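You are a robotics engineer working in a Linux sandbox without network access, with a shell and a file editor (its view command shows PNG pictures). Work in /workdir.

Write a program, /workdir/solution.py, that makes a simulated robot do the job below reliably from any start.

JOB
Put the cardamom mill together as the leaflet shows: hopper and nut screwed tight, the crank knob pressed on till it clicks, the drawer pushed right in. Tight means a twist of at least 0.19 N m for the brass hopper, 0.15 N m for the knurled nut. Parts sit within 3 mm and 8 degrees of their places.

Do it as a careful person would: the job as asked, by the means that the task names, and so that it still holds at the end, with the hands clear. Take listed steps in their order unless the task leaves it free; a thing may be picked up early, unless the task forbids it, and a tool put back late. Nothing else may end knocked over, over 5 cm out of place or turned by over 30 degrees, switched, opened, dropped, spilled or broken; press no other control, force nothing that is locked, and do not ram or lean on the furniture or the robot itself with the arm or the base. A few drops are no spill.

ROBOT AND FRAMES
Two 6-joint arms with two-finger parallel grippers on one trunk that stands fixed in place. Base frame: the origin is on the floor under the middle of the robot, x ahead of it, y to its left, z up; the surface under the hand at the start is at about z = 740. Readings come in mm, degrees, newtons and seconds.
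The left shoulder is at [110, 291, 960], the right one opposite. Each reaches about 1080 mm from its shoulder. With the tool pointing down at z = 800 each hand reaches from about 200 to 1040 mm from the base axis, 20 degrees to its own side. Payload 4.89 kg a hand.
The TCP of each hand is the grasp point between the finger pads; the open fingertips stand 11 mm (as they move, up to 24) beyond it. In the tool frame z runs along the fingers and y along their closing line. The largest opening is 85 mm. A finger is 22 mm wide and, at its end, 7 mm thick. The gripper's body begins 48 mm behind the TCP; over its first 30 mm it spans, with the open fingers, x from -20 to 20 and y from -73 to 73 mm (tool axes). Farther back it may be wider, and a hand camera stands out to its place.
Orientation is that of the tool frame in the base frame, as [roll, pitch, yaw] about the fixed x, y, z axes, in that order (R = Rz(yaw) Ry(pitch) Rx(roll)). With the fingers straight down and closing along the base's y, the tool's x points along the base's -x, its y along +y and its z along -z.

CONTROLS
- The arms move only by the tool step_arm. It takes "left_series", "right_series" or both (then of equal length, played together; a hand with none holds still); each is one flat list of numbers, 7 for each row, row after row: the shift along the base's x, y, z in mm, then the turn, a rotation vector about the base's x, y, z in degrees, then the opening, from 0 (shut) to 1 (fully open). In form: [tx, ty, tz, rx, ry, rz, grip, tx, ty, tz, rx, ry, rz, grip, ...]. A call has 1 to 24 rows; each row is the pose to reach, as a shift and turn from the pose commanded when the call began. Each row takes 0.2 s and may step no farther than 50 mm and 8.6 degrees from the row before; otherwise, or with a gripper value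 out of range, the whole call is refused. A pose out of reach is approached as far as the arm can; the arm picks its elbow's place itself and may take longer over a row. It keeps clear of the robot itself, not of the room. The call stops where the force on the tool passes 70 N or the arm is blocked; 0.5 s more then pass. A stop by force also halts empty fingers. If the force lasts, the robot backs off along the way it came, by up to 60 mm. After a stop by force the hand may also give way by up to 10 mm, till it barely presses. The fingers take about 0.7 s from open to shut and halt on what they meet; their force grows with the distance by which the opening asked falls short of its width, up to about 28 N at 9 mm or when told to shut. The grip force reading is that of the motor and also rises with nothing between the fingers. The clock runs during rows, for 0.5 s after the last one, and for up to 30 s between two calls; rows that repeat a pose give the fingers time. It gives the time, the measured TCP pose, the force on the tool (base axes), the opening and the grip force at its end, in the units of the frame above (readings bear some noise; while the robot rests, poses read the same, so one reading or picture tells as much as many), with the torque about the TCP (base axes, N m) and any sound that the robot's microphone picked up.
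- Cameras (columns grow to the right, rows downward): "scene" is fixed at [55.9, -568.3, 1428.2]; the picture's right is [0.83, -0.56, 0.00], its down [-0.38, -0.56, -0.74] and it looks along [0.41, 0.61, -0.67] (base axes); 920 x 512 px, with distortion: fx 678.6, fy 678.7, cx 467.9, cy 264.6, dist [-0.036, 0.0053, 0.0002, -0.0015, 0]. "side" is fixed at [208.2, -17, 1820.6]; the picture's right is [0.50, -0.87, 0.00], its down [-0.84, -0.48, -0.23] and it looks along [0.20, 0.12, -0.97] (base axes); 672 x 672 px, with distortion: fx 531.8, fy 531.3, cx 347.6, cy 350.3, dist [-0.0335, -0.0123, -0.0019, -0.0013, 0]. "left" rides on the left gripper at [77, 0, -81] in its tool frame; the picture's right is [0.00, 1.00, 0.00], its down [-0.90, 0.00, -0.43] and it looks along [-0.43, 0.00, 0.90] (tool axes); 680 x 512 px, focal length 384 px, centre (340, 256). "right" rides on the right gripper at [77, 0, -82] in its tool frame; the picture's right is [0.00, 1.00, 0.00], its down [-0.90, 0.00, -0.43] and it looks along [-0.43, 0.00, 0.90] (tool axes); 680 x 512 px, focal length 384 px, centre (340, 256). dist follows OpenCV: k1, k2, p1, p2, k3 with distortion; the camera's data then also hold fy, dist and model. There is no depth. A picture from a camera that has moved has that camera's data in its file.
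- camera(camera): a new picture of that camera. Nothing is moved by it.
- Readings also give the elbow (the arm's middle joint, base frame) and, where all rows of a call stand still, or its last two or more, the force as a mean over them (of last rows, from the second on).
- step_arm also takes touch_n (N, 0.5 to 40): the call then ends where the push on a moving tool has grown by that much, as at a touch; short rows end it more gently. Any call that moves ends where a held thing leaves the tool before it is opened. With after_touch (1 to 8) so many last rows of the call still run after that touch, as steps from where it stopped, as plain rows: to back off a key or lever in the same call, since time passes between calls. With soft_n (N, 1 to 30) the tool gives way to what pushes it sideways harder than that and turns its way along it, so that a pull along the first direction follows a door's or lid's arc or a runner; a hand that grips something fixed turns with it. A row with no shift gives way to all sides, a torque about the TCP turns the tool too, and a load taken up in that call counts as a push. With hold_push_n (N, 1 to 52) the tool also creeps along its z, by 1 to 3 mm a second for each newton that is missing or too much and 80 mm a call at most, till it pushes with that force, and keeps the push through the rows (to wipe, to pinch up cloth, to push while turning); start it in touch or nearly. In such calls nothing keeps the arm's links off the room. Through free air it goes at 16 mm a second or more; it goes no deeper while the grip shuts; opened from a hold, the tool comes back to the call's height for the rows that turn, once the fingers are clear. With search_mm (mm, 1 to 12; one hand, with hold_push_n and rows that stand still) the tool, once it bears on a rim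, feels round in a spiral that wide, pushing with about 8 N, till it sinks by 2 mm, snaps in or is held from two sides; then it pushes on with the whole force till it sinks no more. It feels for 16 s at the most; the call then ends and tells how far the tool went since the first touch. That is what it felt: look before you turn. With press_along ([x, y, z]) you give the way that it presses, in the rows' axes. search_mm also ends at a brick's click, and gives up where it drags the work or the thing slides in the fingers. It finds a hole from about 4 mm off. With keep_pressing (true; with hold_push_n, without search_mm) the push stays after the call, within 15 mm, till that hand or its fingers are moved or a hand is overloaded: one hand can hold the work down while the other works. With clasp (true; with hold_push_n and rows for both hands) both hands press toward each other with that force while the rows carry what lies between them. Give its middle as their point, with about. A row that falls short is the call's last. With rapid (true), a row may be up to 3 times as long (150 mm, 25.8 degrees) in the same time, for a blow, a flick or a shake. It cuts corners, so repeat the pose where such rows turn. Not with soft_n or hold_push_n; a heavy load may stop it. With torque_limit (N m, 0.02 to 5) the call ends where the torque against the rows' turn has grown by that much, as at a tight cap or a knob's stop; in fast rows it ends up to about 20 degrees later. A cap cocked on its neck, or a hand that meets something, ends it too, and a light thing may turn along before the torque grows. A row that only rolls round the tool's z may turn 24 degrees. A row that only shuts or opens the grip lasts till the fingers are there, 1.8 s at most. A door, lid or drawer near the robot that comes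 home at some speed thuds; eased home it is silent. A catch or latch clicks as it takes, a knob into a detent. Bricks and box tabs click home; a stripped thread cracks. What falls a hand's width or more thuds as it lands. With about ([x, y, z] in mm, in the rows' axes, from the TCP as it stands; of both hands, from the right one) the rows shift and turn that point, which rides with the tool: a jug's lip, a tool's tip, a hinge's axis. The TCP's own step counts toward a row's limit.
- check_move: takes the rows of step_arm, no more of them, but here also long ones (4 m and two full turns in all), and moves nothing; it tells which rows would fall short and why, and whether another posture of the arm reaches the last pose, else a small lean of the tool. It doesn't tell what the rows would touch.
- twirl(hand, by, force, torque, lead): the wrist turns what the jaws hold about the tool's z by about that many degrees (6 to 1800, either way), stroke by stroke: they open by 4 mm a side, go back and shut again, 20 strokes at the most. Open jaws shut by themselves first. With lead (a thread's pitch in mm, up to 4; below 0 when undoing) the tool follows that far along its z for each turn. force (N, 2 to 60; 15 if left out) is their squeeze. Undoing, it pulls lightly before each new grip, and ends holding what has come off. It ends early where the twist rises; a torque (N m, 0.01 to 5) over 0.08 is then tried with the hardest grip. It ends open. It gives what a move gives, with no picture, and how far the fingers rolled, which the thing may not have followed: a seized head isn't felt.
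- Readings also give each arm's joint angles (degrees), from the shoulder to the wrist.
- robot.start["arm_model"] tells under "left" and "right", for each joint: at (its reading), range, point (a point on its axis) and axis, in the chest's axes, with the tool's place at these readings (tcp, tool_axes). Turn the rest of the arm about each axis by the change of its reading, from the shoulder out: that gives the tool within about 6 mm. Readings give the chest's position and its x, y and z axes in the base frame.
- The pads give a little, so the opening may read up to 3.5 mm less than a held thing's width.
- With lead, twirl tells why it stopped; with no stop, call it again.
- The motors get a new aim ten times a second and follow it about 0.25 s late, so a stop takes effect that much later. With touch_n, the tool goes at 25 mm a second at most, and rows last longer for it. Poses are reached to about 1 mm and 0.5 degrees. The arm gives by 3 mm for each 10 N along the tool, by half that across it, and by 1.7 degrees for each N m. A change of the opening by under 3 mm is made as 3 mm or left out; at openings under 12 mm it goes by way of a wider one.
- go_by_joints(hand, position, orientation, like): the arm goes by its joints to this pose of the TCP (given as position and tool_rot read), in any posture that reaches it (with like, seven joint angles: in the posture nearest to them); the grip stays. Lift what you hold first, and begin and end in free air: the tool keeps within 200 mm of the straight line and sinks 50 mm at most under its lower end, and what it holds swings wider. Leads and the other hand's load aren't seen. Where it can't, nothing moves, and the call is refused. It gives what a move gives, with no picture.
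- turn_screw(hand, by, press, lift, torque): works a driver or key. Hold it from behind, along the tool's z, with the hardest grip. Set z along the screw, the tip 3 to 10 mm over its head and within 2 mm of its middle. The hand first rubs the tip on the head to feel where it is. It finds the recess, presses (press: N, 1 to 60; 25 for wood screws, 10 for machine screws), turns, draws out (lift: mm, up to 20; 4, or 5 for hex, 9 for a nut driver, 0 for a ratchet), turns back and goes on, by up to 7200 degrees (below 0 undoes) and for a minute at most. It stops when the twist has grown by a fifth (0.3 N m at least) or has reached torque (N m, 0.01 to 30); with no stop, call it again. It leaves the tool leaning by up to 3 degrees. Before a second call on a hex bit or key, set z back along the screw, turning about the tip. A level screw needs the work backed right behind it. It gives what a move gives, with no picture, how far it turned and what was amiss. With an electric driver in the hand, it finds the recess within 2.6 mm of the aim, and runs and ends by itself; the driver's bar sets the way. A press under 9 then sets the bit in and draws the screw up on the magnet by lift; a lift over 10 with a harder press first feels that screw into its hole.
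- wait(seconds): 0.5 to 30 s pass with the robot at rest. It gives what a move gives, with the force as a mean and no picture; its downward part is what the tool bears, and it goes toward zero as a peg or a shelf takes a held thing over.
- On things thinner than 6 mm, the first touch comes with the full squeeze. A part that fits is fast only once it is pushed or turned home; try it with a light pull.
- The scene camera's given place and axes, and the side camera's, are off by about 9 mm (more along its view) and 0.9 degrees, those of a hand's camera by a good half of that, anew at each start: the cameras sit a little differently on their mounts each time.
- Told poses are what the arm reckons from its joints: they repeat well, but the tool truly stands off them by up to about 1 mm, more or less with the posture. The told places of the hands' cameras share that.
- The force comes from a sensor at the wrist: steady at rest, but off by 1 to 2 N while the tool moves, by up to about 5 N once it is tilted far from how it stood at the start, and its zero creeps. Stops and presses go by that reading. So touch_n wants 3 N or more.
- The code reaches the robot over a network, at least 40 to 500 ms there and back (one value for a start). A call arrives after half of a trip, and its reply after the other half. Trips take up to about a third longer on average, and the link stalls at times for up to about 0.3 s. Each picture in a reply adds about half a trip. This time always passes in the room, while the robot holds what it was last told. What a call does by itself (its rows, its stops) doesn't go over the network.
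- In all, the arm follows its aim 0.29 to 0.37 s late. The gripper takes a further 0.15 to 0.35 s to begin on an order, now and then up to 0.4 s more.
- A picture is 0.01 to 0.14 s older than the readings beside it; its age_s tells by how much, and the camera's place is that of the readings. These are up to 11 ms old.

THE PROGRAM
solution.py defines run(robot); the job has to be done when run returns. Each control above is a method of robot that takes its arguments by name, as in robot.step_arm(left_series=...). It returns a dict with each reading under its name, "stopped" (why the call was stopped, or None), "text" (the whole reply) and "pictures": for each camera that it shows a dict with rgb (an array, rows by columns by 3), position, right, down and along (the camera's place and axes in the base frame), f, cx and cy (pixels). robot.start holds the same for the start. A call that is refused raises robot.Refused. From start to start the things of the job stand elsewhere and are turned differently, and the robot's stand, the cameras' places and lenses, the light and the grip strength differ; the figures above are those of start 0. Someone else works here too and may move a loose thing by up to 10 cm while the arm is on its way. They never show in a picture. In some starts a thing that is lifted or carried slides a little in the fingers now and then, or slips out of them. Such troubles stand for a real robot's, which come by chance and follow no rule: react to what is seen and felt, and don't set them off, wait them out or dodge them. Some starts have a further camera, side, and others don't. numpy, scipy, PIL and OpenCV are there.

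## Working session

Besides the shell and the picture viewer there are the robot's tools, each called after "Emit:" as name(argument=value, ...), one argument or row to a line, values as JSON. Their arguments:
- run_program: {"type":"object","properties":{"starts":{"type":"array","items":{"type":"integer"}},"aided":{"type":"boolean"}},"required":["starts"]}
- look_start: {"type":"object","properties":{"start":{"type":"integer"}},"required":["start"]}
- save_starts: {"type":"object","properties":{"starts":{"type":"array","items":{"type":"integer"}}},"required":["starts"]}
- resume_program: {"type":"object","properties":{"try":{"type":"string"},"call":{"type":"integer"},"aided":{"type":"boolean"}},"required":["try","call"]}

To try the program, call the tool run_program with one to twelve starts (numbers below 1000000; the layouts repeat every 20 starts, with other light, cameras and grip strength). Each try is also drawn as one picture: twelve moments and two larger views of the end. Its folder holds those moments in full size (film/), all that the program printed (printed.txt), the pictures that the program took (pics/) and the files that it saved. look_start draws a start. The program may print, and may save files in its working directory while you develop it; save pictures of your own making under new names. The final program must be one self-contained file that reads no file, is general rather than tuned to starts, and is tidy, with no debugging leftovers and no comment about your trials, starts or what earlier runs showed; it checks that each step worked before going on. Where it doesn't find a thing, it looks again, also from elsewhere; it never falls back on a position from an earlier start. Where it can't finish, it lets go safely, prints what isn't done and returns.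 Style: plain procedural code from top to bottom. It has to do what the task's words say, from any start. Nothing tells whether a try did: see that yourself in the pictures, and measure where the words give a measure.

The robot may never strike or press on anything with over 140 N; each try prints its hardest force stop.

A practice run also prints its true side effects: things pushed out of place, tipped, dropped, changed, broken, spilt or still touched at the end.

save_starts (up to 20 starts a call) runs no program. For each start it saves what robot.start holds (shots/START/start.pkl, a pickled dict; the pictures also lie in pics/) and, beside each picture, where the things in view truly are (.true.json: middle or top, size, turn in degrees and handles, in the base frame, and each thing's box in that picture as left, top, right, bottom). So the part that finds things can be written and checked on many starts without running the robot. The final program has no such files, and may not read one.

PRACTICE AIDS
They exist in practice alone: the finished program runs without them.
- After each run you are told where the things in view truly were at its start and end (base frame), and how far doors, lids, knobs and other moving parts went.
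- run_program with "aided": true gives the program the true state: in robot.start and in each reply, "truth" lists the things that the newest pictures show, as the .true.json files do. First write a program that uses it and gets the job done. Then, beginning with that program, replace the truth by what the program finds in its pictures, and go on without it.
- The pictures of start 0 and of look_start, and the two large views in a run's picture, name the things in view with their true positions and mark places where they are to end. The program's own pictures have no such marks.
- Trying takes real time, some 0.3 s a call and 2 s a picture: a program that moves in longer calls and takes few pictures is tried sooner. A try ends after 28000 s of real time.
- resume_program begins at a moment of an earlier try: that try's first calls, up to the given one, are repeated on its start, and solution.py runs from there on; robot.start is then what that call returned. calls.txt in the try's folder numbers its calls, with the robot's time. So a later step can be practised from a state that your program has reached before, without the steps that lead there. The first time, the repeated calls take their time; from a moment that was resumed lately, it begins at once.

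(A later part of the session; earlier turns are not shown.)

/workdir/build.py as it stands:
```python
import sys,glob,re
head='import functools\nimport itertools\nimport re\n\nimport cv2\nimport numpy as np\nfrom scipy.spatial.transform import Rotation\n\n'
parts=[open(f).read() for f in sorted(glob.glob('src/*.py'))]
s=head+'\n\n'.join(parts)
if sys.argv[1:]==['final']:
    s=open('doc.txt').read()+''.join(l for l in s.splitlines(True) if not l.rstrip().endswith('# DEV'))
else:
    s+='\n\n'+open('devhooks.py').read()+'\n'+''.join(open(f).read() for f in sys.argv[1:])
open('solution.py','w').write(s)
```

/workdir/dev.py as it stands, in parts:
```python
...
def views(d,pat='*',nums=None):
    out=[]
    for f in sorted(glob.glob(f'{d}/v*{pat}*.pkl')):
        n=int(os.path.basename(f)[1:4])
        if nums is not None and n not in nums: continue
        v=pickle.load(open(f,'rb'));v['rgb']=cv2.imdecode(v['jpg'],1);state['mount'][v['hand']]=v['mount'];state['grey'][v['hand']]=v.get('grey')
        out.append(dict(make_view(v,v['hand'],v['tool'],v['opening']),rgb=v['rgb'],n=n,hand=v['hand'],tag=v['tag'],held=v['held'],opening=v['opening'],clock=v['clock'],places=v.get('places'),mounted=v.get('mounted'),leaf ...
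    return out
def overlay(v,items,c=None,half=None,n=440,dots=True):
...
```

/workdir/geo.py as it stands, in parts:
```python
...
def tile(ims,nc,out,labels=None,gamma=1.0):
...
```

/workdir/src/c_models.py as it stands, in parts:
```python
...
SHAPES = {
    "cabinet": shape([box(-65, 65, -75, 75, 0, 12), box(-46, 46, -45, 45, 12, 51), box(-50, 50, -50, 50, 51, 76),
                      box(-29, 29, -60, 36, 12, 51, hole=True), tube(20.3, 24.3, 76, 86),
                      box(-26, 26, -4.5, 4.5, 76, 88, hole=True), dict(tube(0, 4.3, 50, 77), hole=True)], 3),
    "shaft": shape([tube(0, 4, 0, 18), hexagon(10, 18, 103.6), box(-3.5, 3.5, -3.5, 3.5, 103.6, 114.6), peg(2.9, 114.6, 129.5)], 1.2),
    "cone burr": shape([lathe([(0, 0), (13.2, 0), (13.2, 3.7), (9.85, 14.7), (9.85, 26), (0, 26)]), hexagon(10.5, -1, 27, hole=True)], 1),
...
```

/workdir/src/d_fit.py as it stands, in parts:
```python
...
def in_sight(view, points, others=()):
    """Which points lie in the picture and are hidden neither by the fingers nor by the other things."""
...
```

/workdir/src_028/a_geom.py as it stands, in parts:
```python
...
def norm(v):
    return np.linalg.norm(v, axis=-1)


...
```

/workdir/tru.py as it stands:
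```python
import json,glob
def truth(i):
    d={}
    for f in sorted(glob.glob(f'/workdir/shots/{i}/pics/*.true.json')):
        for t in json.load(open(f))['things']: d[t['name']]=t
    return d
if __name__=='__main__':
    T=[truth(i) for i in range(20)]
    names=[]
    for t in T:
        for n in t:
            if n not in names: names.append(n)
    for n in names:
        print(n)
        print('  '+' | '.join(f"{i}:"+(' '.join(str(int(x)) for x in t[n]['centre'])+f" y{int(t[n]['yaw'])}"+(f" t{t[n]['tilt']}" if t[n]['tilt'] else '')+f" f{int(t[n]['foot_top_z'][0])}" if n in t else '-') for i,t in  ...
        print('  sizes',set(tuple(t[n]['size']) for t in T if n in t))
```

```bash
cd /workdir && sed -n 361,709p src/i_job.py
```

```text
def slide_in(hand):
    """Starts the held drawer into its opening. Tells whether it went in."""
    cabinet, grip = places["cabinet"], inv(state["held"][hand][1])
    for x, z, _ in SIDEWAYS[:7]:
        start, end = (cabinet @ shift(x, 0, z) @ place @ grip for place in LANE)
        move(hand, shift(0, 0, 4) @ start, start, step=10)
        feel(hand, end, touch=7)
        reached = (inv(cabinet) @ tool(hand) @ inv(grip))[:3, 3]
        log('slide', reached, 'F', force(hand))  # DEV
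        if reached[1] > -64:
            return True
        move(hand, start, step=10)
    return False


def put_on(name):
    """Brings the part to the mill and lowers or slides it into place; the hand still holds it then."""
    hand, seat = fetch(name)
    stage(name + ' put')  # DEV
    for _ in range(3):
        travel(hand, hover(name, seat, inv(state["held"][hand][1])))
        views = [look(hand)]
        refit_held(hand, views[0])
        if name == "knob":
            find_crank(views)
        else:
            refit_cabinet(views)
        if name not in ("shaft", "knob", "drawer"):
            shaft = find_shaft(views)
        seat = max(seats(name), key=lambda other: other[:3, 0] @ seat[:3, 0])
        if name == "knob":
            mouth = apply(places["crank"], [70, 0, 23.5])[:2]
        elif name in ("shaft", "hopper", "drawer"):
            mouth = seat[:2, 3].copy()
        else:
            mouth = apply(shaft, Z * 129.5)[:2]
        if name in ("crank", "washer", "nut"):
            seat[:2, 3] = apply(shaft, Z * (SEATS[name] - SEATS["shaft"]))[:2]
        state["fast"].discard(name)
        if slide_in(hand) if name == "drawer" else lower(hand, name, seat, mouth):
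            mounted[name] = None
            note(name, frame(seat[:3, 3], rot(Z * heading((tool(hand) @ state["held"][hand][1])[:3, 0]))))
            return
    state["doubt"] = True
    raise Trouble(f"the {name} won't go on")


def view_mill():
    """Looks from both sides at where the hand has just worked."""
    views = study(state["hand"], state["aim"][state["hand"]])
    refit_cabinet(views)
    return views


def inspect(name):
    """Tells whether the part on the mill is on its seat. If it has to be taken again, it no longer counts as mounted."""
    stage(name + ' inspect')  # DEV
    views = view_mill()
    if name in ("crank", "nut", "knob"):
        find_crank(views)
    cabinet, pose = places["cabinet"], places[name]
    seat, way = frame([*pose[:2, 3], cabinet[2, 3] + SEATS[name]], pose[:3, :3]), Z
    starts, most, slack = [seat], entry(name, seat) - seat[2, 3] + 3, (1, 1, 2, 2, 2, 5)
    if name == "drawer":
        seat, way = cabinet @ SHUT, -cabinet[:3, 1]
        starts, most, slack = [seat], 64, (2, 2, 0.5, 1, 1, 2)
    elif name == "shaft":
        starts = [find_shaft(views)]
    elif name in ("washer", "nut"):
        starts = [shift(2 * x, 2 * y) @ seat for x, y, _ in SIDEWAYS[:5]]
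    poses = [frame(way * far) @ start for start in starts for far in np.arange(0, most, 3.5)]
    pose, score = scan(name, poses, views, slack=slack, others=neighbours(name, pose))
    far = (pose - seat)[:3, 3] @ way
    log('inspect', name, ps(inv(cabinet) @ pose), 'far %.1f score %.2f' % (far, score))  # DEV
    seated = far < {"crank": 4.5, "washer": 4.5, "drawer": 2.2}.get(name, 3)
    if score < 0.3 or not (seated or name in (*SHORT, "drawer")):
        del mounted[name], places[name]
        if score > 0.3:
            note(name, pose)
        raise Trouble(f"the {name} isn't on its seat")
    if name != "shaft":
        note(name, pose)
    return seated


def steady_crank():
    """Sets the left hand's fingers loosely on both sides of the crank, so that the shaft can't turn along."""
    def fork():
        crank = places["crank"]
        for lean in (60, 52, 45):
            pose = pointing(apply(crank, [62, 0, 4]), heading(crank[:3, 0]), lean) @ shift(0, 0, -23)
            if easiest([[pose, pose @ BACK]], [45], all_but("crank"), ["left"])[0]:
                return pose
        raise Trouble("the left hand can't get to the crank")

    set_grip("left", 45)
    travel("left", fork() @ BACK)
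    find_crank([look("left")])
    feel("left", fork(), step=5, touch=6)
    set_grip("left", 18)


def upright_grips(point, turns=(0,)):
    """Options (see easiest) for a hand to stand straight over the point and to turn there."""
    return [[pointing(point, yaw + angle) for angle in turns] for yaw in range(0, 360, 20)]


def grip_on_mill(options, width, things, hands=HANDS):
    """Takes hold at the first pose of the easiest option. Gives the hand and that option."""
    hand, poses = easiest(options, [width, width + SPARE], things, hands)
    use(hand)
    set_grip(hand, width + SPARE)
    travel(hand, shift(0, 0, 40) @ poses[0])
    before = places["cabinet"]
    refit_cabinet([look(hand)])
    poses = [places["cabinet"] @ inv(before) @ pose for pose in poses]
    if not feel(hand, poses[0], step=5, touch=7) or norm((tool(hand) - poses[0])[:3, 3]) < 3:
        set_grip(hand, 0)
    log('grip on mill', hand, opening(hand), (inv(poses[0]) @ tool(hand))[:3, 3], force(hand))  # DEV
    if abs(opening(hand) - width) > 5:
        set_grip(hand, width + SPARE)
        state["doubt"] = True
        raise Trouble("the grip on the mill failed")
    return hand, poses


def tighten(name):
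    """Screws the hopper or the nut down. If no hand holds it, one takes it."""
    stage(name + ' tighten')  # DEV
    hand, (width, _, heights, _) = state["hand"], HOLDS[name][0]
    if hand in state["held"]:
        axis = frame((tool(hand) @ state["held"].pop(hand)[1])[:3, 3])
    else:
        options = upright_grips(apply(places[name], Z * (heights[0] + finger_reach(width))), (0, -80, -160))
        hand = grip_on_mill(options, width, all_but(name), HANDS if name == "hopper" else ["right"])[0]
        axis = frame(tool(hand)[:3, 3])
    if name == "nut":
        steady_crank()
    start = state["aim"][hand]
    angles = np.arange(7.5, np.clip(to_numbers(hand, start)[5] + 100, 16, 181), 7.5)
    play(hand, [axis @ turn(Z, -angle) @ inv(axis) @ start for angle in angles], hold_push_n=5, torque_limit=0.12)
    squeeze, torque, lead = (30, 0.27, 4) if name == "hopper" else (20, 0.22, 1)
    for _ in range(2 if name == "hopper" else 6):
        upright = pointing([*axis[:2, 3], tool(hand)[2, 3]], heading(-tool(hand)[:3, 0]))
        if norm((upright - tool(hand))[:3, 3]) > 1.2 or tilt(tool(hand)) < 178.5:
            set_grip(hand, width + 8)
            move(hand, upright)
        stopped = call("twirl", hand=hand, by=720, force=squeeze, torque=torque, lead=lead)["stopped"]
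        state["aim"][hand], state["grip"][hand] = tool(hand), opening(hand)
        log('twirl', (inv(places["cabinet"]) @ tool(hand))[:3, 3], to_numbers(hand, tool(hand))[3:], stopped, state["now"]["text"].splitlines()[-3:-1])  # DEV
        if stopped:
            break
    slipped = re.search(r"at about ([\d.]+) N m", stopped or "")
    if "torque" in (stopped or "") or slipped and float(slipped[1]) > torque - 0.04:
        state["fast"].add(name)
    set_grip(hand, width + SPARE)
    if name == "nut":
        set_grip("left", 45)
        move("left", state["aim"]["left"] @ BACK)
        park("left")


def press_knob():
    """Presses the knob down with the shut fingertips until it clicks."""
    stage('knob press')  # DEV
    hand, poses = easiest(upright_grips(apply(places["knob"], Z * (48 + finger_reach(0)))), [0], places)
    use(hand)
    if opening(hand) > 3:
        travel(hand, shift(0, 0, 30) @ poses[0])
    set_grip(hand, 0)
    travel(hand, poses[0])
    rest = force(hand)[2]
    feel(hand, shift(0, 0, -22) @ poses[0], touch=4)
    for _ in range(16):
        if "knob" in state["fast"] or force(hand)[2] - rest > 52:
            break
        play(hand, [shift(0, 0, -2.5) @ state["aim"][hand]] * 3)
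    log('pressed', force(hand))  # DEV
    move(hand, poses[0], step=20)


def pushes(cabinet, out):
    """Options (see easiest) for the shut fingers to push the drawer home from this far out."""
    options = []
    for lean in (10, 20, 0, 30):
        for sign in (-1, 1):
            yaw = heading(-sign * cabinet[:3, 1])
            options.append([pointing(apply(cabinet, [0, y, 25]), yaw, sign * lean) @ shift(0, 0, -finger_reach(0)) for y in (-out - 76, -72)])
    return options


def push_drawer():
    """Pushes the drawer in by its knob until it stops."""
    stage('drawer push')  # DEV
    cabinet = places["cabinet"]
    hand, poses = easiest(pushes(cabinet, -(inv(cabinet) @ places["drawer"])[1, 3]), [0], all_but("drawer"))
    use(hand)
    travel(hand, shift(0, 0, 60) @ poses[0])
    set_grip(hand, 0)
    move(hand, poses[0], step=15)
    feel(hand, poses[1], touch=7)
    log('pushed', apply(inv(cabinet) @ tool(hand), Z * 24), force(hand))  # DEV
    move(hand, frame(cabinet[:3, 1] * -15) @ state["aim"][hand], step=10)
    move(hand, shift(0, 0, 50) @ state["aim"][hand])
    note("drawer", cabinet @ SHUT)


def fit_part(name):
    """Puts the part on, makes it fast, and checks that it sits where it belongs."""
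    need("cabinet")
    if name not in mounted:
        put_on(name)
    if name not in ("hopper", "nut") and state["held"]:
        release(state["hand"])
    for _ in range(3):
        if name in SHORT and name not in state["fast"]:
            press_knob() if name == "knob" else tighten(name)
        elif name == "drawer":
            push_drawer()
        seated = inspect(name)
        if seated and (name in state["fast"] or name not in SHORT):
            return
        if name != "knob":
            state["fast"].discard(name)
    if not seated:
        raise Trouble(f"the {name} won't go home")


def guide(options, width, things):
    """Takes hold at the first pose of the easiest option, goes through its other poses and lets go."""
    hand, poses = grip_on_mill(options, width, things)
    if len(poses) > 1:
        move(hand, *poses[1:], step=8, degrees=5)
    set_grip(hand, width + SPARE)


def point_crank():
    """Turns the crank by its nut to point as the leaflet shows, and trues it up by its knob."""
    stage('crank turn')  # DEV
    need("cabinet")
    level = shift(0, 0, SEATS["crank"])
    for allowed in (1.2, 1.6, 2, 2.5):
        cabinet = places["cabinet"]
        angle, miss = -heading(mounted["knob"][:3, 3]), (mounted["knob"] - KNOB)[:2, 3]
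        log('crank off by %.1f' % angle, miss)  # DEV
        if norm(miss * [0.6, 1]) < allowed:
            return
        # The crank's weight leans the shaft in its play, so the hand sets it a little the other way.
        if norm(miss) > 7:
            point = apply(cabinet, [-1, 0, SEATS["nut"] + 5 + finger_reach(25.6)])
            guide(upright_grips(point, (0, angle / 2, angle)), 25.6, all_but("nut"))
        else:
            point = apply(cabinet @ level @ KNOB, [-1.5, 0, 20 + finger_reach(28)])
            guide([[pointing(point, heading(cabinet[:2, :2] @ miss) + side)] for side in (90, -90)], 28, all_but("knob"))
        note("crank", places["cabinet"] @ level)
        note("knob", places["crank"] @ KNOB)
        views = view_mill()
        find_crank(views)
        note("knob", scan("knob", [places["knob"]], views, slack=(1, 1, 1, 1, 1, 5))[0])


def lane_is_free(cabinet):
    """Whether, with the cabinet standing so and the mill on it, a hand can slide the drawer in and push it home."""
    things, start = {**all_but(*HOLDS), "cabinet": cabinet, "hopper": cabinet @ shift(0, 0, 94)}, cabinet @ LANE[0]
    slides = [[start @ grip["pose"], cabinet @ LANE[1] @ grip["pose"]] for grip in grips("drawer", start, 40, 1)]
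    return (above(room(all_but(*HOLDS, "cabinet"))[2], apply(start, SHAPES["drawer"]["corners"])).min() > 1
            and easiest(slides, [56], things)[0] and easiest(pushes(cabinet, 52), [0], things)[0])


def place_for_cabinet():
    """The least change of the cabinet's pose that leaves the drawer a way in; None if it needs none, or none helps."""
    cabinet, heights = places["cabinet"], room(all_but("cabinet"))[8]
    if lane_is_free(cabinet):
        return None
    for back, angle in sorted(itertools.product((0, 20, 40), range(-96, 97, 12)), key=lambda change: change[0] + change[1] ** 2 / 12)[1:]:
        steps = [cabinet @ shift(0, back * part) @ turn(Z, angle * part) for part in (0.3, 0.65, 1)]
        if min(above(heights, apply(step, SHAPES["cabinet"]["corners"])).min() for step in steps) > -3:
            if lane_is_free(steps[-1]) and lane_is_free(steps[-1] @ shift(0, -4)):
                return steps[-1]
    return None


def ready_cabinet():
    """Finds the cabinet and its front, and shifts it a little if the drawer would have no way in."""
    for _ in range(3):
        need("cabinet")
        stage('cabinet')  # DEV
        views = []
        for front in (places["cabinet"], places["cabinet"] @ turn(Z, 180)):
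            options = [[pointing(apply(front, [0, -out, up]), heading(front[:3, 1]) + angle)]
                       for out, up in ((110, 150), (60, 170), (0, 200)) for angle in (0, -25, 25)]
            hand, poses = easiest(options, [85], places)
            if hand:
                use(hand)
                set_grip(hand, 85)
                travel(hand, poses[0])
                views.append(look(hand))
        refit_cabinet(views)
        cabinet = fit_turns("cabinet", places["cabinet"], views + state["views"], slack=(1, 1, 1, 0.02, 0.02, 1))[0]
        cabinet = fit(SHAPES["cabinet"], cabinet, views, (1, 1, 1, 0.02, 0.02, 1))[0]
        log('cabinet', ps(cabinet))  # DEV
        note("cabinet", cabinet)
        goal = place_for_cabinet()
        if goal is None:
            return
        log('shift cabinet by', ps(inv(cabinet) @ goal))  # DEV
        collar = [pointing(Z * (78 + finger_reach(48.6)), yaw) for yaw in (0, 180, 30, 210, -30, 150)]
        guide([[cabinet @ grip, shift(0, 0, 4) @ cabinet @ grip, shift(0, 0, 4) @ goal @ grip, goal @ grip] for grip in collar],
              48.6, all_but("cabinet"))
        note("cabinet", goal)
        state["views"] = []


# ---------------------------------------------------------------- the job

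def run(robot):
    state.update(robot=robot, now=dict(robot.start), held={}, grey={}, barred=[], fast=set(), hand="right", surveys=0, doubt=True,
                 grip=dict.fromkeys(HANDS, 85.0), mount=dict.fromkeys(HANDS, NOMINAL_MOUNT))
    state["aim"] = {hand: tool(hand) for hand in HANDS}
    steps = ["cabinet", *list(SEATS)[:-1], "crank's direction", "drawer"]
    steps = dev_steps(steps)  # DEV
    failures = 0
    while steps and failures < 12:
        try:
            if failures:
                let_go()
            if steps[0] == "cabinet":
                ready_cabinet()
            elif steps[0] in SEATS:
                fit_part(steps[0])
            else:
                point_crank()
            steps, failures = steps[1:], 0
            dev_done(steps)  # DEV
        except (Trouble, robot.Refused) as trouble:
            print(f"{steps[0]}: {trouble}")
            log('TROUBLE', steps[0], trouble)  # DEV
            failures += 1
            failures += dev_fail()  # DEV
    for _ in range(3):
        try:
            let_go()
            break
        except (Trouble, robot.Refused) as trouble:
            print(f"letting go: {trouble}")
    steps += [f"{name} made fast" for name in SHORT if name not in state["fast"] and name not in steps]
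    print("Not done: " + ", ".join(steps) if steps else "The mill is put together.")
```

```bash
cd /workdir && python3 build.py && cat dev.py t5.py show.py && ls runs | tail -30 && for s in 85 94 99 92 82 87 90 96; do echo $s; ls runs/030_start$s | grep -c survey; done; ls runs/030_start85 | head -40
```

```text
import glob,pickle,os,time,json,functools,itertools,re
import numpy as np, cv2
from scipy.spatial.transform import Rotation
from scipy.ndimage import maximum_filter1d
from geo import tile
from tru import truth
np.set_printoptions(precision=2,suppress=True,linewidth=200)
for f in sorted(glob.glob('/workdir/src/*.py')): exec(compile(open(f).read(),f,'exec'))
NAMES={'cabinet':'mill cabinet','shaft':'mill shaft','cone burr':'cone burr','ring burr':'ring burr','hopper':'brass hopper','bearing ring':'bearing ring','lid':'hopper lid','crank':'crank arm','washer':'thick washer','nut':'knurled nut','knob':'crank knob','drawer':'mill drawer','draining board':'draining board','bamboo board':'bamboo board'}
QUIET=[0]
state.update(held={},grey={},fast=set(),doubt=False,breadth=600,barred=[],heard='',hand='right',surveys=0,mount=dict.fromkeys(HANDS,NOMINAL_MOUNT))
def stage(t): pass
def log(*a):
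    if not QUIET[0]: print(*a)
def ps(T): return f"{T[:3,3]} yaw {heading(T[:3,0]):.1f} tilt {T[:2,2]*57.3}"
def views(d,pat='*',nums=None):
    out=[]
    for f in sorted(glob.glob(f'{d}/v*{pat}*.pkl')):
        n=int(os.path.basename(f)[1:4])
        if nums is not None and n not in nums: continue
        v=pickle.load(open(f,'rb'));v['rgb']=cv2.imdecode(v['jpg'],1);state['mount'][v['hand']]=v['mount'];state['grey'][v['hand']]=v.get('grey')
        out.append(dict(make_view(v,v['hand'],v['tool'],v['opening']),rgb=v['rgb'],n=n,hand=v['hand'],tag=v['tag'],held=v['held'],opening=v['opening'],clock=v['clock'],places=v.get('places'),mounted=v.get('mounted'),leaflet=v.get('leaflet')))
    return out
def overlay(v,items,c=None,half=None,n=440,dots=True):
    m,T=items[0]
    if c is None: c=apply(T,m['middle'])
    if half is None: half=m['reach']*1.05
    C=v['camera'];a=unit(c-C[:3,3]);r=unit(np.cross(C[:3,1],a))*-1;d=np.cross(a,r)
    g=np.linspace(-half,half,n);P=c+g[None,:,None]*r+g[:,None,None]*d
    uv=project(v,P).astype(np.float32)
    im=cv2.remap(v['rgb'],uv[...,0],uv[...,1],cv2.INTER_CUBIC)
    im=(255*(im/255.)**0.75).astype(np.uint8)
    if dots:
      for k,(m,T) in enumerate(items):
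        p,t=visible_edges(m,T,v,[x for j,x in enumerate(items) if j!=k]);w=apply(T,p)-C[:3,3]
        w=w*(norm(c-C[:3,3])/(w@a))[:,None]
        for x,y in zip((w@r+half)/(2*half)*(n-1),(w@d+half)/(2*half)*(n-1)):
            cv2.circle(im,(int(round(x*8)),int(round(y*8))),8,[(0,255,0),(255,0,255),(0,255,255),(255,255,0)][k%4],-1,cv2.LINE_AA,3)
    return im
from dev import *
import sys
QUIET[0]=1
for i in map(int,sys.argv[1:]):
    t0=time.time();places.clear();V=views(glob.glob(f'runs/02[45]_start{100+i}')[0]);T=truth(i)
    for h in HANDS: calibrate(h,[v for v in V if v['hand']==h])
    layer=edge_layers(V);out=f'{i}:'
    for n in LOOKS:
        if n in HOLDS and 'leaflet' not in places: find_leaflet(room_points(V))
        p=search(n,V,layer,(740,) if n in FURNITURE else (740,750,758))
        if n=='shaft':
            S=places['draining board']@SOCKET;out+=f" shaftcol {colour(n,S,seeing(V,S,SHAPES[n]))}"
        if p is None: out+=f' NO {n}';continue
        places[n]=p
        t=T.get(NAMES[n])
        if t:
            d=apply(places[n],SHAPES[n]['middle'])-t['centre'];e=abs(tilt(places[n])-t['tilt']);y=wrap(heading(places[n][:3,0])-t['yaw'],{'drawer':360,'crank':360,'cabinet':360}.get(n,180))
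            if norm(d)>2.5 or e>8 or (abs(y)>5 and n in('drawer','crank','ring burr',*FURNITURE)): out+=f' [{n} {d.round(1)} t{e:.0f} y{y:.0f}]'
    print(out,'%.0fs'%(time.time()-t0),flush=True)
    pickle.dump((dict(places),SHAPES.get('leaflet'),state['mount'],state['grey']),open(f'places{i}.pkl','wb'))
"""usage: show.py dir name nums... : overlay of places[name] (or held) in those views -> /tmp/o.png"""
import sys
from dev import *
d,name=sys.argv[1:3];nums=[int(x) for x in sys.argv[3:]]
ims=[]
for v in views(d,nums=nums):
    if name=='full': ims.append(v['rgb']);continue
    P=dict(v['places']);P.update({n:v['tool']@h for hand,(n,h) in v['held'].items() if hand==v['hand']})
    items=[(SHAPES[name],P[name])]
    ims+= [overlay(v,items,half=max(45,SHAPES[name]['reach']*1.2),dots=k) for k in (0,1)]
tile(ims,4 if name!='full' else 2,'/tmp/o.png')
026_start0
027_start20
027_start22
027_start23
028_start43
028_start44
028_start48
028_start53
028_start58
028_start59
029_start61
029_start65
029_start66
029_start67
029_start69
029_start70
029_start71
029_start72
029_start74
029_start75
029_start76
029_start77
030_start82
030_start85
030_start87
030_start90
030_start92
030_start94
030_start96
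030_start99
85
144
94
144
99
144
92
144
82
144
87
240
90
264
96
216
calls.txt
film
film.png
log.txt
pics
printed.txt
solution.py
v001_right_survey.pkl
v002_right_survey.pkl
v003_right_survey.pkl
v004_right_survey.pkl
v005_right_survey.pkl
v006_right_survey.pkl
v007_left_survey.pkl
v008_left_survey.pkl
v009_left_survey.pkl
v010_left_survey.pkl
v011_left_survey.pkl
v012_left_survey.pkl
v013_right_cabinet.pkl
v014_left_cabinet.pkl
v015_right_shaft_pick.pkl
v016_right_shaft_pick.pkl
v017_right_shaft_pick.pkl
v018_right_survey.pkl
v019_right_survey.pkl
v020_right_survey.pkl
v021_right_survey.pkl
v022_right_survey.pkl
v023_right_survey.pkl
v024_left_survey.pkl
v025_left_survey.pkl
v026_left_survey.pkl
v027_left_survey.pkl
v028_left_survey.pkl
v029_left_survey.pkl
v030_right_survey.pkl
v031_right_survey.pkl
v032_right_survey.pkl
v033_right_survey.pkl
```

```bash
cd /workdir; du -sh runs; df -h /workdir | tail -1
```

```text
4.4G	runs
/dev/vda        252G  6.2G   75G   8% /
```

```bash
cd /workdir && for s in 85 94 99 92 82 87 90 96; do echo "## $s"; grep -E "DROP|== survey" runs/030_start$s/log.txt | cut -c1-90 | awk '{printf "%s | ", $0} END{print ""}' | cut -c1-1500; done; tail -5 runs/030_start85/printed.txt | cut -c1-300
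```

```text
## 85
[0 v0 c0] == survey cpu 0 | [132 v17 c32] DROP shaft [ 580.9 -208.6  917.2] | [137 v17 c34] == survey cpu 44 | [196 v29 c51] == survey cpu 53 | [256 v41 c67] == survey cpu 62 | [314 v53 c83] == survey cpu 72 | [372 v65 c99] == survey cpu 81 | [431 v77 c115] == survey cpu 89 | [486 v89 c131] == survey cpu 96 | [546 v101 c147] == survey cpu 106 | [605 v113 c163] == survey cpu 116 | [663 v125 c179] == survey cpu 125 | [723 v137 c195] == survey cpu 136 | 
## 94
[0 v0 c0] == survey cpu 0 | [136 v17 c30] DROP shaft [ 558.4 -126.3  916.7] | [142 v17 c32] == survey cpu 42 | [209 v29 c49] == survey cpu 51 | [276 v41 c65] == survey cpu 62 | [341 v53 c81] == survey cpu 73 | [407 v65 c97] == survey cpu 83 | [471 v77 c113] == survey cpu 90 | [536 v89 c129] == survey cpu 101 | [603 v101 c145] == survey cpu 112 | [670 v113 c161] == survey cpu 123 | [734 v125 c177] == survey cpu 132 | [801 v137 c193] == survey cpu 142 | 
## 99
[0 v0 c0] == survey cpu 0 | [150 v17 c30] DROP shaft [ 799.2 -122.8  914.8] | [157 v17 c32] == survey cpu 46 | [242 v31 c52] == survey cpu 57 | [314 v43 c68] == survey cpu 68 | [406 v58 c89] == survey cpu 81 | [478 v70 c106] == survey cpu 89 | [551 v82 c123] == survey cpu 100 | [621 v94 c139] == survey cpu 111 | [694 v106 c155] == survey cpu 123 | [763 v118 c171] == survey cpu 131 | [854 v133 c192] == survey cpu 143 | [928 v145 c209] == survey cpu 154 | 
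## 92
[0 v0 c0] == survey cpu 0 | [132 v17 c28] DROP shaft [ 720.4 -130.   916.4] | [138 v17 c30] == survey cpu 45 | [205 v29 c47] == survey cpu 55 | [273 v41 c63] == survey cpu 66 | [340 v53 c79] == survey cpu 77 | [407 v65 c95] == survey cpu 89 | [473 v77 c111] == survey cpu 97 | [538 v89 c127] == survey cpu 108 | [606 v101 c143] == survey cpu 120 | [673 v113 c159] == survey cpu 131 | [740 v125 c175] == survey cpu 142 | [807 v137 c192] == survey cpu 151 | 
## 82
[0 v0 c0] == survey cpu 0 | [131 v17 c30] DROP shaft [ 551.6 -136.2  917. ] | [136 v17 c32] == survey cpu 42 | [198 v29 c49] == survey cpu 52 | [274 v44 c69] == survey cpu 65 | [336 v56 c86] == survey cpu 74 | [396 v68 c102] == survey cpu 83 | [470 v83 c122] == survey cpu 93 | [547 v98 c143] == survey cpu 105 | [611 v110 c160] == survey cpu 116 | [673 v122 c176] == survey cpu 127 | [732 v134 c192] == survey cpu 134 | [792 v146 c208] == survey cpu 143 | 
## 87
[0 v0 c0] == survey cpu 0 | [135 v17 c30] DROP shaft [ 608.6 -120.3  918.1] | [140 v17 c32] == survey cpu 45 | [453 v35 c161] == survey cpu 65 | [601 v56 c200] DROP cone burr [ 628.2 -200.1  869.4] | [607 v56 c202] == survey cpu 98 | [792 v80 c255] DROP ring burr [656.  279.6 865.7] | [798 v80 c257] == survey cpu 126 | [928 v101 c296] DROP hopper [585.8 169.6 924.8] | [934 v101 c298] == survey cpu 142 | [1128 v122 c339] DROP bearing ring [559.2  97.3 872.1] | [1134 v122 c341] == survey cpu 168 | [1254 v139 c373] == survey cpu 192 | [1380 v160 c411] DROP lid [507.3 292.3 830.6] | [1386 v160 c413] == survey cpu 208 | [1513 v181 c452] DROP crank [ 455.4 -244.6  897.4] | [1518 v181 c454] == survey cpu 221 | [1586 v193 c471] == survey cpu 235 | [1649 v205 c487] == survey cpu 244 | [1713 v217 c503] == survey cpu 256 | [1781 v229 c519] == survey cpu 269 | [1845 v241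 c535] == survey cpu 281 | [1909 v253 c551] == survey cpu 292 | [1972 v265 c567] == survey cpu 301 | [2036 v277 c583] == survey cpu 313 | [2105 v289 c599] == survey cpu 327 | [2172 v301 c615] == survey cpu 340 | 
## 90
[0 v0 c0] == survey cpu 0 | [146 v17 c30] DROP shaft [ 536.6 -123.3  917.2] | [152 v17 c32] == survey cpu 42 | [307 v38 c74] DROP cone burr [ 371.2 -238.7  895.3] | [314 v38 c76] == survey cpu 61 | [512 v62 c129] DROP ring burr [563.1 259.3 850.2] | [518 v62 c131] == survey cpu 85 | [673 v83 c171] DROP hopper [499.5 224.  932.4] | [679 v83 c173] == survey cpu 106 | [892 v104 c214] DROP bearing ring [467.7 179.1 906.4] | [898 v104 c216] == survey cpu 130 | [1042 v125 c255] DROP lid [439.9 370.9 889.6] | [1047 v125 c257] == survey cpu 150 | [1187 v146 c296] DROP crank [ 539.4 -259.1  861.6] | [1193 v146 c298] == survey cpu 162 | [1335 v167 c337] DROP washer [ 392.5 -131.9  897.1] | [1341 v167 c339] == survey cpu 179 | [1473 v188 c378] DROP nut [ 450.3 -109.5  857.2] | [1480 v188 c380] == survey cpu 187 | [1813 v210 c434] DROP knob [ 466.4 -289.1  879.8] | [1819 v210 c436] == survey cpu 203 | [2023 v234 c498] DROP drawer [330.7 151.9 878.1] | [2030 v234 c500] == survey cpu 216 | [2105 v246 c517] == survey cpu 234 | [2182 v258 c533] == survey cpu 253 | [2257 v270 c549] == survey cpu 271 | [2335 v282 c565] == survey cpu 291 | [2411 v294 c581] == survey cpu 309 | [2482 v306 c597] == survey cpu 323 | [2558 v318 c613] == survey cpu 341 | [2641 v330 c629] == survey cpu 364 | [2720 v342 c645] == survey cpu 385 | [2794 v354 c661] == survey cpu 401 | 
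## 96
[0 v0 c0] == survey cpu 0 | [125 v17 c29] DROP shaft [ 552.4 -239.9  917.8] | [131 v17 c31] == survey cpu 41 | [256 v38 c70] DROP cone burr [ 387.4 -392.3  907.1] | [261 v38 c72] == survey cpu 58 | [399 v59 c113] DROP ring burr [590.3  11.6 854.8] | [405 v59 c115] == survey cpu 76 | [533 v80 c154] DROP hopper [548.1 258.4 877.4] | [538 v80 c156] == survey cpu 97 | [3848 v173 c503] DROP bearing ring [483.9  54.3 856.2] | [3854 v173 c505] == survey cpu 172 | [3986 v194 c549] DROP lid [408.7 140.2 850.6] | [3991 v194 c551] == survey cpu 193 | [4112 v215 c590] DROP crank [ 593.3 -376.2  896.3] | [4118 v215 c592] == survey cpu 206 | [4236 v236 c631] DROP washer [ 440.9 -235.7  889. ] | [4241 v236 c633] == survey cpu 221 | [4352 v257 c672] DROP nut [ 489.6 -231.4  888.7] | [4357 v257 c674] == survey cpu 228 | [4742 v285 c756] DROP knob [ 456.8 -269.8  908.3] | [4749 v285 c758] == survey cpu 253 | [4936 v309 c826] DROP drawer [372.1 -33.3 845.4] | [4945 v309 c829] == survey cpu 269 | [5011 v321 c846] == survey cpu 285 | [5074 v333 c862] == survey cpu 299 | [5137 v345 c878] == survey cpu 313 | [5255 v362 c904] == survey cpu 332 | [5322 v374 c920] == survey cpu 349 | [5387 v386 c936] == survey cpu 367 | 
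shaft: there is no way to take the shaft
shaft: there is no way to take the shaft
shaft: there is no way to take the shaft
shaft: there is no way to take the shaft
Not done: shaft, cone burr, ring burr, hopper, bearing ring, lid, crank, washer, nut, knob, crank's direction, drawer
```

```bash
cd /workdir && cat > t17.py <<'E'
from dev import *
cases={85:(18,'shaft',(581,-209,815)),94:(18,'shaft',(558,-126,810)),99:(18,'shaft',(804,-124,810)),92:(18,'shaft',(618,-109,750)),82:(18,'shaft',(588,-81,751)),87:(182,'crank',(469,-220,759)),90:(235,'drawer',(324,131,768)),96:(310,'drawer',(354,-45,768))}
ims=[]
for s,(n0,name,c) in cases.items():
    V=views(f'runs/030_start{s}',nums=range(n0,n0+12));c=np.array(c,float)
    w=[in_sight(v,c[None]+np.array([[0,0,0],[30,0,0],[-30,0,0],[0,30,0],[0,-30,0]])).mean()/norm(v['camera'][:3,3]-c) for v in V]
    for k in np.argsort(w)[::-1][:2]:
        ims.append(overlay(V[k],[(SHAPES[name],np.eye(4))],c=c,half=85,n=300,dots=False))
tile(ims,4,'/tmp/o.png')
E
python3 t17.py
```

```text
(no output)
```

View /tmp/o.png

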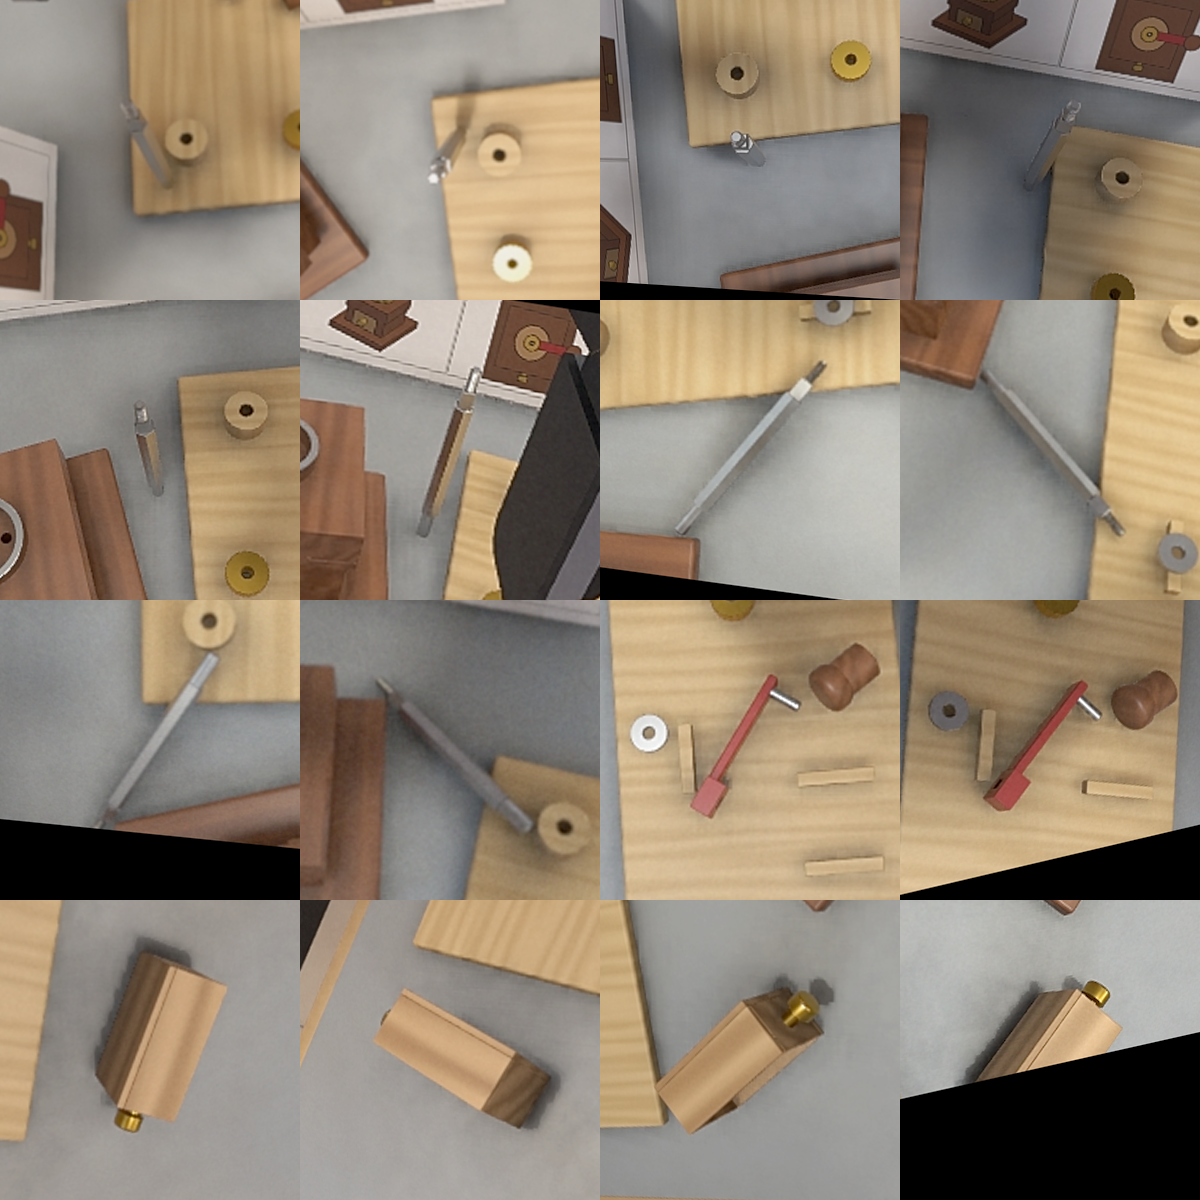

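```bash
cd /workdir && grep -n -A22 "== shaft pick" runs/030_start87/log.txt | sed -n 10,45p | cut -c1-260; grep -E "leaflet" runs/030_start87/log.txt | head -2; grep -E "route shaft" runs/030_start9[06]/log.txt | cut -c1-250; sed -n 50,66p runs/030_start87/calls.txt | cut -c1-300
```

```text
34-[193 v29 c48] still draining board 0.52 0.2
35-[193 v29 c48] still bamboo board 0.62 0.1
36-[193 v29 c48] still cabinet 0.63 0.3
37-[193 v29 c48] still drawer 0.73 0.6
38-[193 v29 c48] still hopper 0.66 0.8
39-[193 v29 c48] still bearing ring 0.73 0.3
40-[193 v29 c48] still lid 0.81 0.1
41-[193 v29 c48] still ring burr 0.67 0.8
42-[193 v29 c48] still crank 0.73 0.7
43-[193 v29 c48] still knob 0.79 0.4
44-[193 v29 c48] still nut 0.66 0.6
45-[193 v29 c48] still cone burr 0.67 0.5
46-[193 v29 c48] still washer 0.66 0.5
47-[193 v29 c48] search bamboo board [478.56 241.3  736.84] yaw 80.1 tilt [-0.12  0.16] 0.61 [0.32 0.23 0.22 0.2 ] [ 0.16 -0.28  0.03]
--
50:[193 v29 c48] == shaft pick cpu 59
51-[219 v31 c51] close shaft [ 600.96 -121.14  754.74] yaw 139.5 tilt [-37.22 -43.56] 0.73 unlike 2.5
52-[219 v31 c51] route shaft right True pick [ 549.35 -181.55  776.26    7.59   -6.48 -139.67] place [552.04  -2.12 875.7   39.94 -69.32   0.44] 1.85
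53-[225 v32 c53] close shaft [ 600.95 -121.2   754.78] yaw 139.5 tilt [-37.21 -43.58] 0.71 unlike 2.4
54-[230 v32 c55] gripped shaft 10.1 off [ 0.18 -0.07 -1.44] F [-0.1  0.7  3.5]
55-[232 v32 c56] == shaft put cpu 61
56-[240 v33 c58] held shaft | [-1.89  0.6  -2.25] [0.28 1.83 0.49] 0.33 | [-6.81  0.7  20.2 ] [ -0.15 -11.93   0.47] 0.37
57-[240 v33 c58] cabinet out of sight
58-[245 v33 c60] peck shaft [0. 0. 0.] 3 z 77.3 goal 56.0 F [ 0.6 -0.9 -1.4] lat [-0.4  -0.68]
59-[246 v33 c61] peck shaft [-0.4  -0.68  0.  ] 6 z 77.6 goal 56.0 F [-0.4 -2.3  0.1] lat [0.1 0.6]
60-[250 v33 c63] peck shaft [1. 0. 0.] 3 z 77.8 goal 56.0 F [ 1.  -0.9 -0.7] lat [ 0.3  -0.18]
61-[251 v33 c64] peck shaft [ 1.3  -0.18  0.  ] 6 z 77.8 goal 56.0 F [ 1.2 -0.7 -0.1] lat [-0.5 -0.1]
62-[255 v33 c66] peck shaft [-1.  0.  0.] 3 z 76.8 goal 56.0 F [ 0.8 -0.7 -1.8] lat [ 0.1  -0.18]
63-[258 v33 c67]    call step_arm stopped in row 7 (right hand): the arm was blocked (forearm on something outside); the commanded pose is now the measured one ['the right forearm leant on something, up to 102 N', 'hardest press of base, trunk or arm so far: 9
64-[258 v33 c67] peck shaft [-0.9  -0.18  0.  ] 6 z 85.9 goal 56.0 F [ 0.8 -0.6 -2. ] lat [-1.2 -0.4]
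65-[260 v33 c68]    call step_arm None ['hardest press of base, trunk or arm so far: 99 N', 'stops so far: 1']
66-[261 v33 c69]    call step_arm stopped in row 3 (right hand): the force on the tool changed by as much as was asked; the commanded pose now lies on the row's line, as far along as the tool got ['hardest press of base, trunk or arm so far: 99 N', 'stops so f
67-[261 v33 c69] peck shaft [0. 1. 0.] 3 z 78.4 goal 56.0 F [ 1.1 -0.6 -0.9] lat [0.4  0.22]
68-[262 v33 c70]    call step_arm stopped in row 4 (right hand): the force on the tool changed by as much as was asked; the commanded pose now lies on the row's line, as far along as the tool got ['hardest press of base, trunk or arm so far: 99 N', 'stops so f
69-[262 v33 c70] peck shaft [0.4  1.22 0.  ] 6 z 78.4 goal 56.0 F [ 1.4 -0.9  0.1] lat [ 0.1 -0.1]
70-[264 v33 c71]    call step_arm None ['hardest press of base, trunk or arm so far: 99 N', 'stops so far: 1']
[58 v12 c17] leaflet 319 [733.87 -67.21 740.  ] yaw -71.6 tilt [0. 0.] 0.5773076207212315 (np.float64(-178.8359199685968), np.float64(276.49631093859114))
runs/030_start90/log.txt:[129 v16 c24] route shaft right True pick [ 530.77 -139.68  862.07   -0.15   -0.03  -79.56] place [515.3   32.28 907.7    0.    -0.   -92.76] 0.0
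runs/030_start90/log.txt:[232 v31 c51] route shaft right True pick [613.74 -81.61 768.97 -16.    21.79  12.82] place [494.79  34.16 878.11  -6.4  -69.71 -27.4 ] 1.85
runs/030_start96/log.txt:[110 v16 c23] route shaft right True pick [ 565.03 -282.55  862.37   -0.06   -0.     -0.18] place [ 538.28 -110.64  908.03    0.     -0.     70.71] 0.0
runs/030_start96/log.txt:[200 v31 c50] route shaft right True pick [ 662.23 -179.89  769.65   -5.47    8.39   21.58] place [ 514.84 -110.62  899.03   -0.05  -80.     -6.75] 1.2
50 123.0 s check_move
51 125.1 s step_arm
52 125.3 s camera
53 128.5 s step_arm
54 130.2 s step_arm
55 132.0 s step_arm
56 132.3 s check_move
57 134.8 s step_arm
58 136.3 s step_arm
59 136.5 s check_move
60 140.4 s step_arm
61 142.2 s step_arm
62 144.7 s step_arm
63 145.0 s camera
64 147.6 s step_arm
65 148.0 s camera
66 150.2 s step_arm
```

```bash
cd /workdir && grep -A30 "DROP hopper" runs/030_start96/log.txt | grep -v still | cut -c1-220; python3 - <<'E'
from dev import *
V=views('runs/030_start96',nums=range(93,106))
ims=[]
for v in V:
    P=v['places'];print(v['n'],v['tag'],v['held'].keys())
    if v['held']: T=v['tool']@v['held'][v['hand']][1]
    elif 'hopper' in P: T=P['hopper']
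    else: T=last
    last=T
    ims.append(overlay(v,[(SHAPES['hopper'],T)],n=300,half=55,dots=False))
tile(ims[:12],4,'/tmp/o.png')
E
```

```text
[533 v80 c154] DROP hopper [548.1 258.4 877.4]
[534 v80 c155] TROUBLE hopper the hopper was dropped for practice
[538 v80 c156] == survey cpu 97
[588 v92 c172] search hopper [653.62 308.78 767.58] yaw -38.3 tilt [-24.4  -51.84] 0.67 [0.24] [ 0.29 -1.09 -0.59]
[588 v92 c172] == hopper pick cpu 113
[614 v94 c175] close hopper [654.32 309.26 766.87] yaw -27.7 tilt [-24.35 -51.84] 0.50 unlike 0.7
[614 v94 c175] route hopper left False pick [627.99 253.2  780.39  34.71 -16.31  80.66] place [404.16 -20.13 802.3  -25.    43.3   39.36] 0.0
[620 v95 c177] close hopper [654.31 308.99 767.05] yaw -27.7 tilt [-24.33 -51.85] 0.47 unlike 0.6
[626 v95 c179] gripped hopper 57.3 off [-0.34  0.72 -0.01] F [ 1.6 -0.8  1.9]
[640 v95 c184] == hopper pick cpu 118
[653 v97 c187] close hopper [393.76 -25.36 741.25] yaw -117.6 tilt [-0.52 -1.16] 0.45 unlike 1.9
[653 v97 c187] route hopper right True pick [393.17 -26.68 806.37   1.16  -0.52   1.66] place [ 537.41 -110.2   880.75    0.     -0.     74.27] 0.0
[658 v98 c189] close hopper [393.91 -25.38 740.83] yaw -121.6 tilt [-0.77 -1.09] 0.44 unlike 1.3
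[663 v98 c191] gripped hopper 56.3 off [-0.16 -0.43 -0.24] F [ 0.8 -0.2  0.6]
[665 v98 c192] == hopper put cpu 120
[669 v99 c193] held hopper | [-0.22 -0.58  0.81] [ 0.8   0.5  -0.21] 0.43 | [-0.62 -0.76  1.4 ] [0.84 0.48 0.33] 0.45
[669 v99 c193] cabinet [ 538.49 -110.27  739.59] yaw -53.8 tilt [-0.02 -0.  ] 0.72 moved [ 0.67  0.81 -0.02]
[669 v99 c193] spin [ 538.44 -110.3   795.59] yaw 178.3 tilt [0.13 0.13] 0.59 [ 538.44 -110.3   795.59] yaw 178.4 tilt [0.13 0.13] 0.59
[669 v99 c193] shaft tip [ -0.02   0.4  185.5 ] 178.3 0.59
[684 v99 c196] peck hopper [0. 0. 0.] 3 z 82.0 goal 86.0 F [ 0.4  0.3 -1.1] lat [ 0.72 -0.04]
[684 v99 c196] == hopper tighten cpu 121
93 hopper_pick dict_keys([])
94 hopper_pick dict_keys([])
95 hopper_pick dict_keys([])
96 hopper_pick dict_keys([])
97 hopper_pick dict_keys([])
98 hopper_pick dict_keys([])
99 hopper_put dict_keys(['right'])
100 hopper_inspect dict_keys([])
101 hopper_inspect dict_keys([])
102 hopper_tighten dict_keys([])
103 hopper_inspect dict_keys([])
104 hopper_inspect dict_keys([])
105 hopper_tighten dict_keys([])
```

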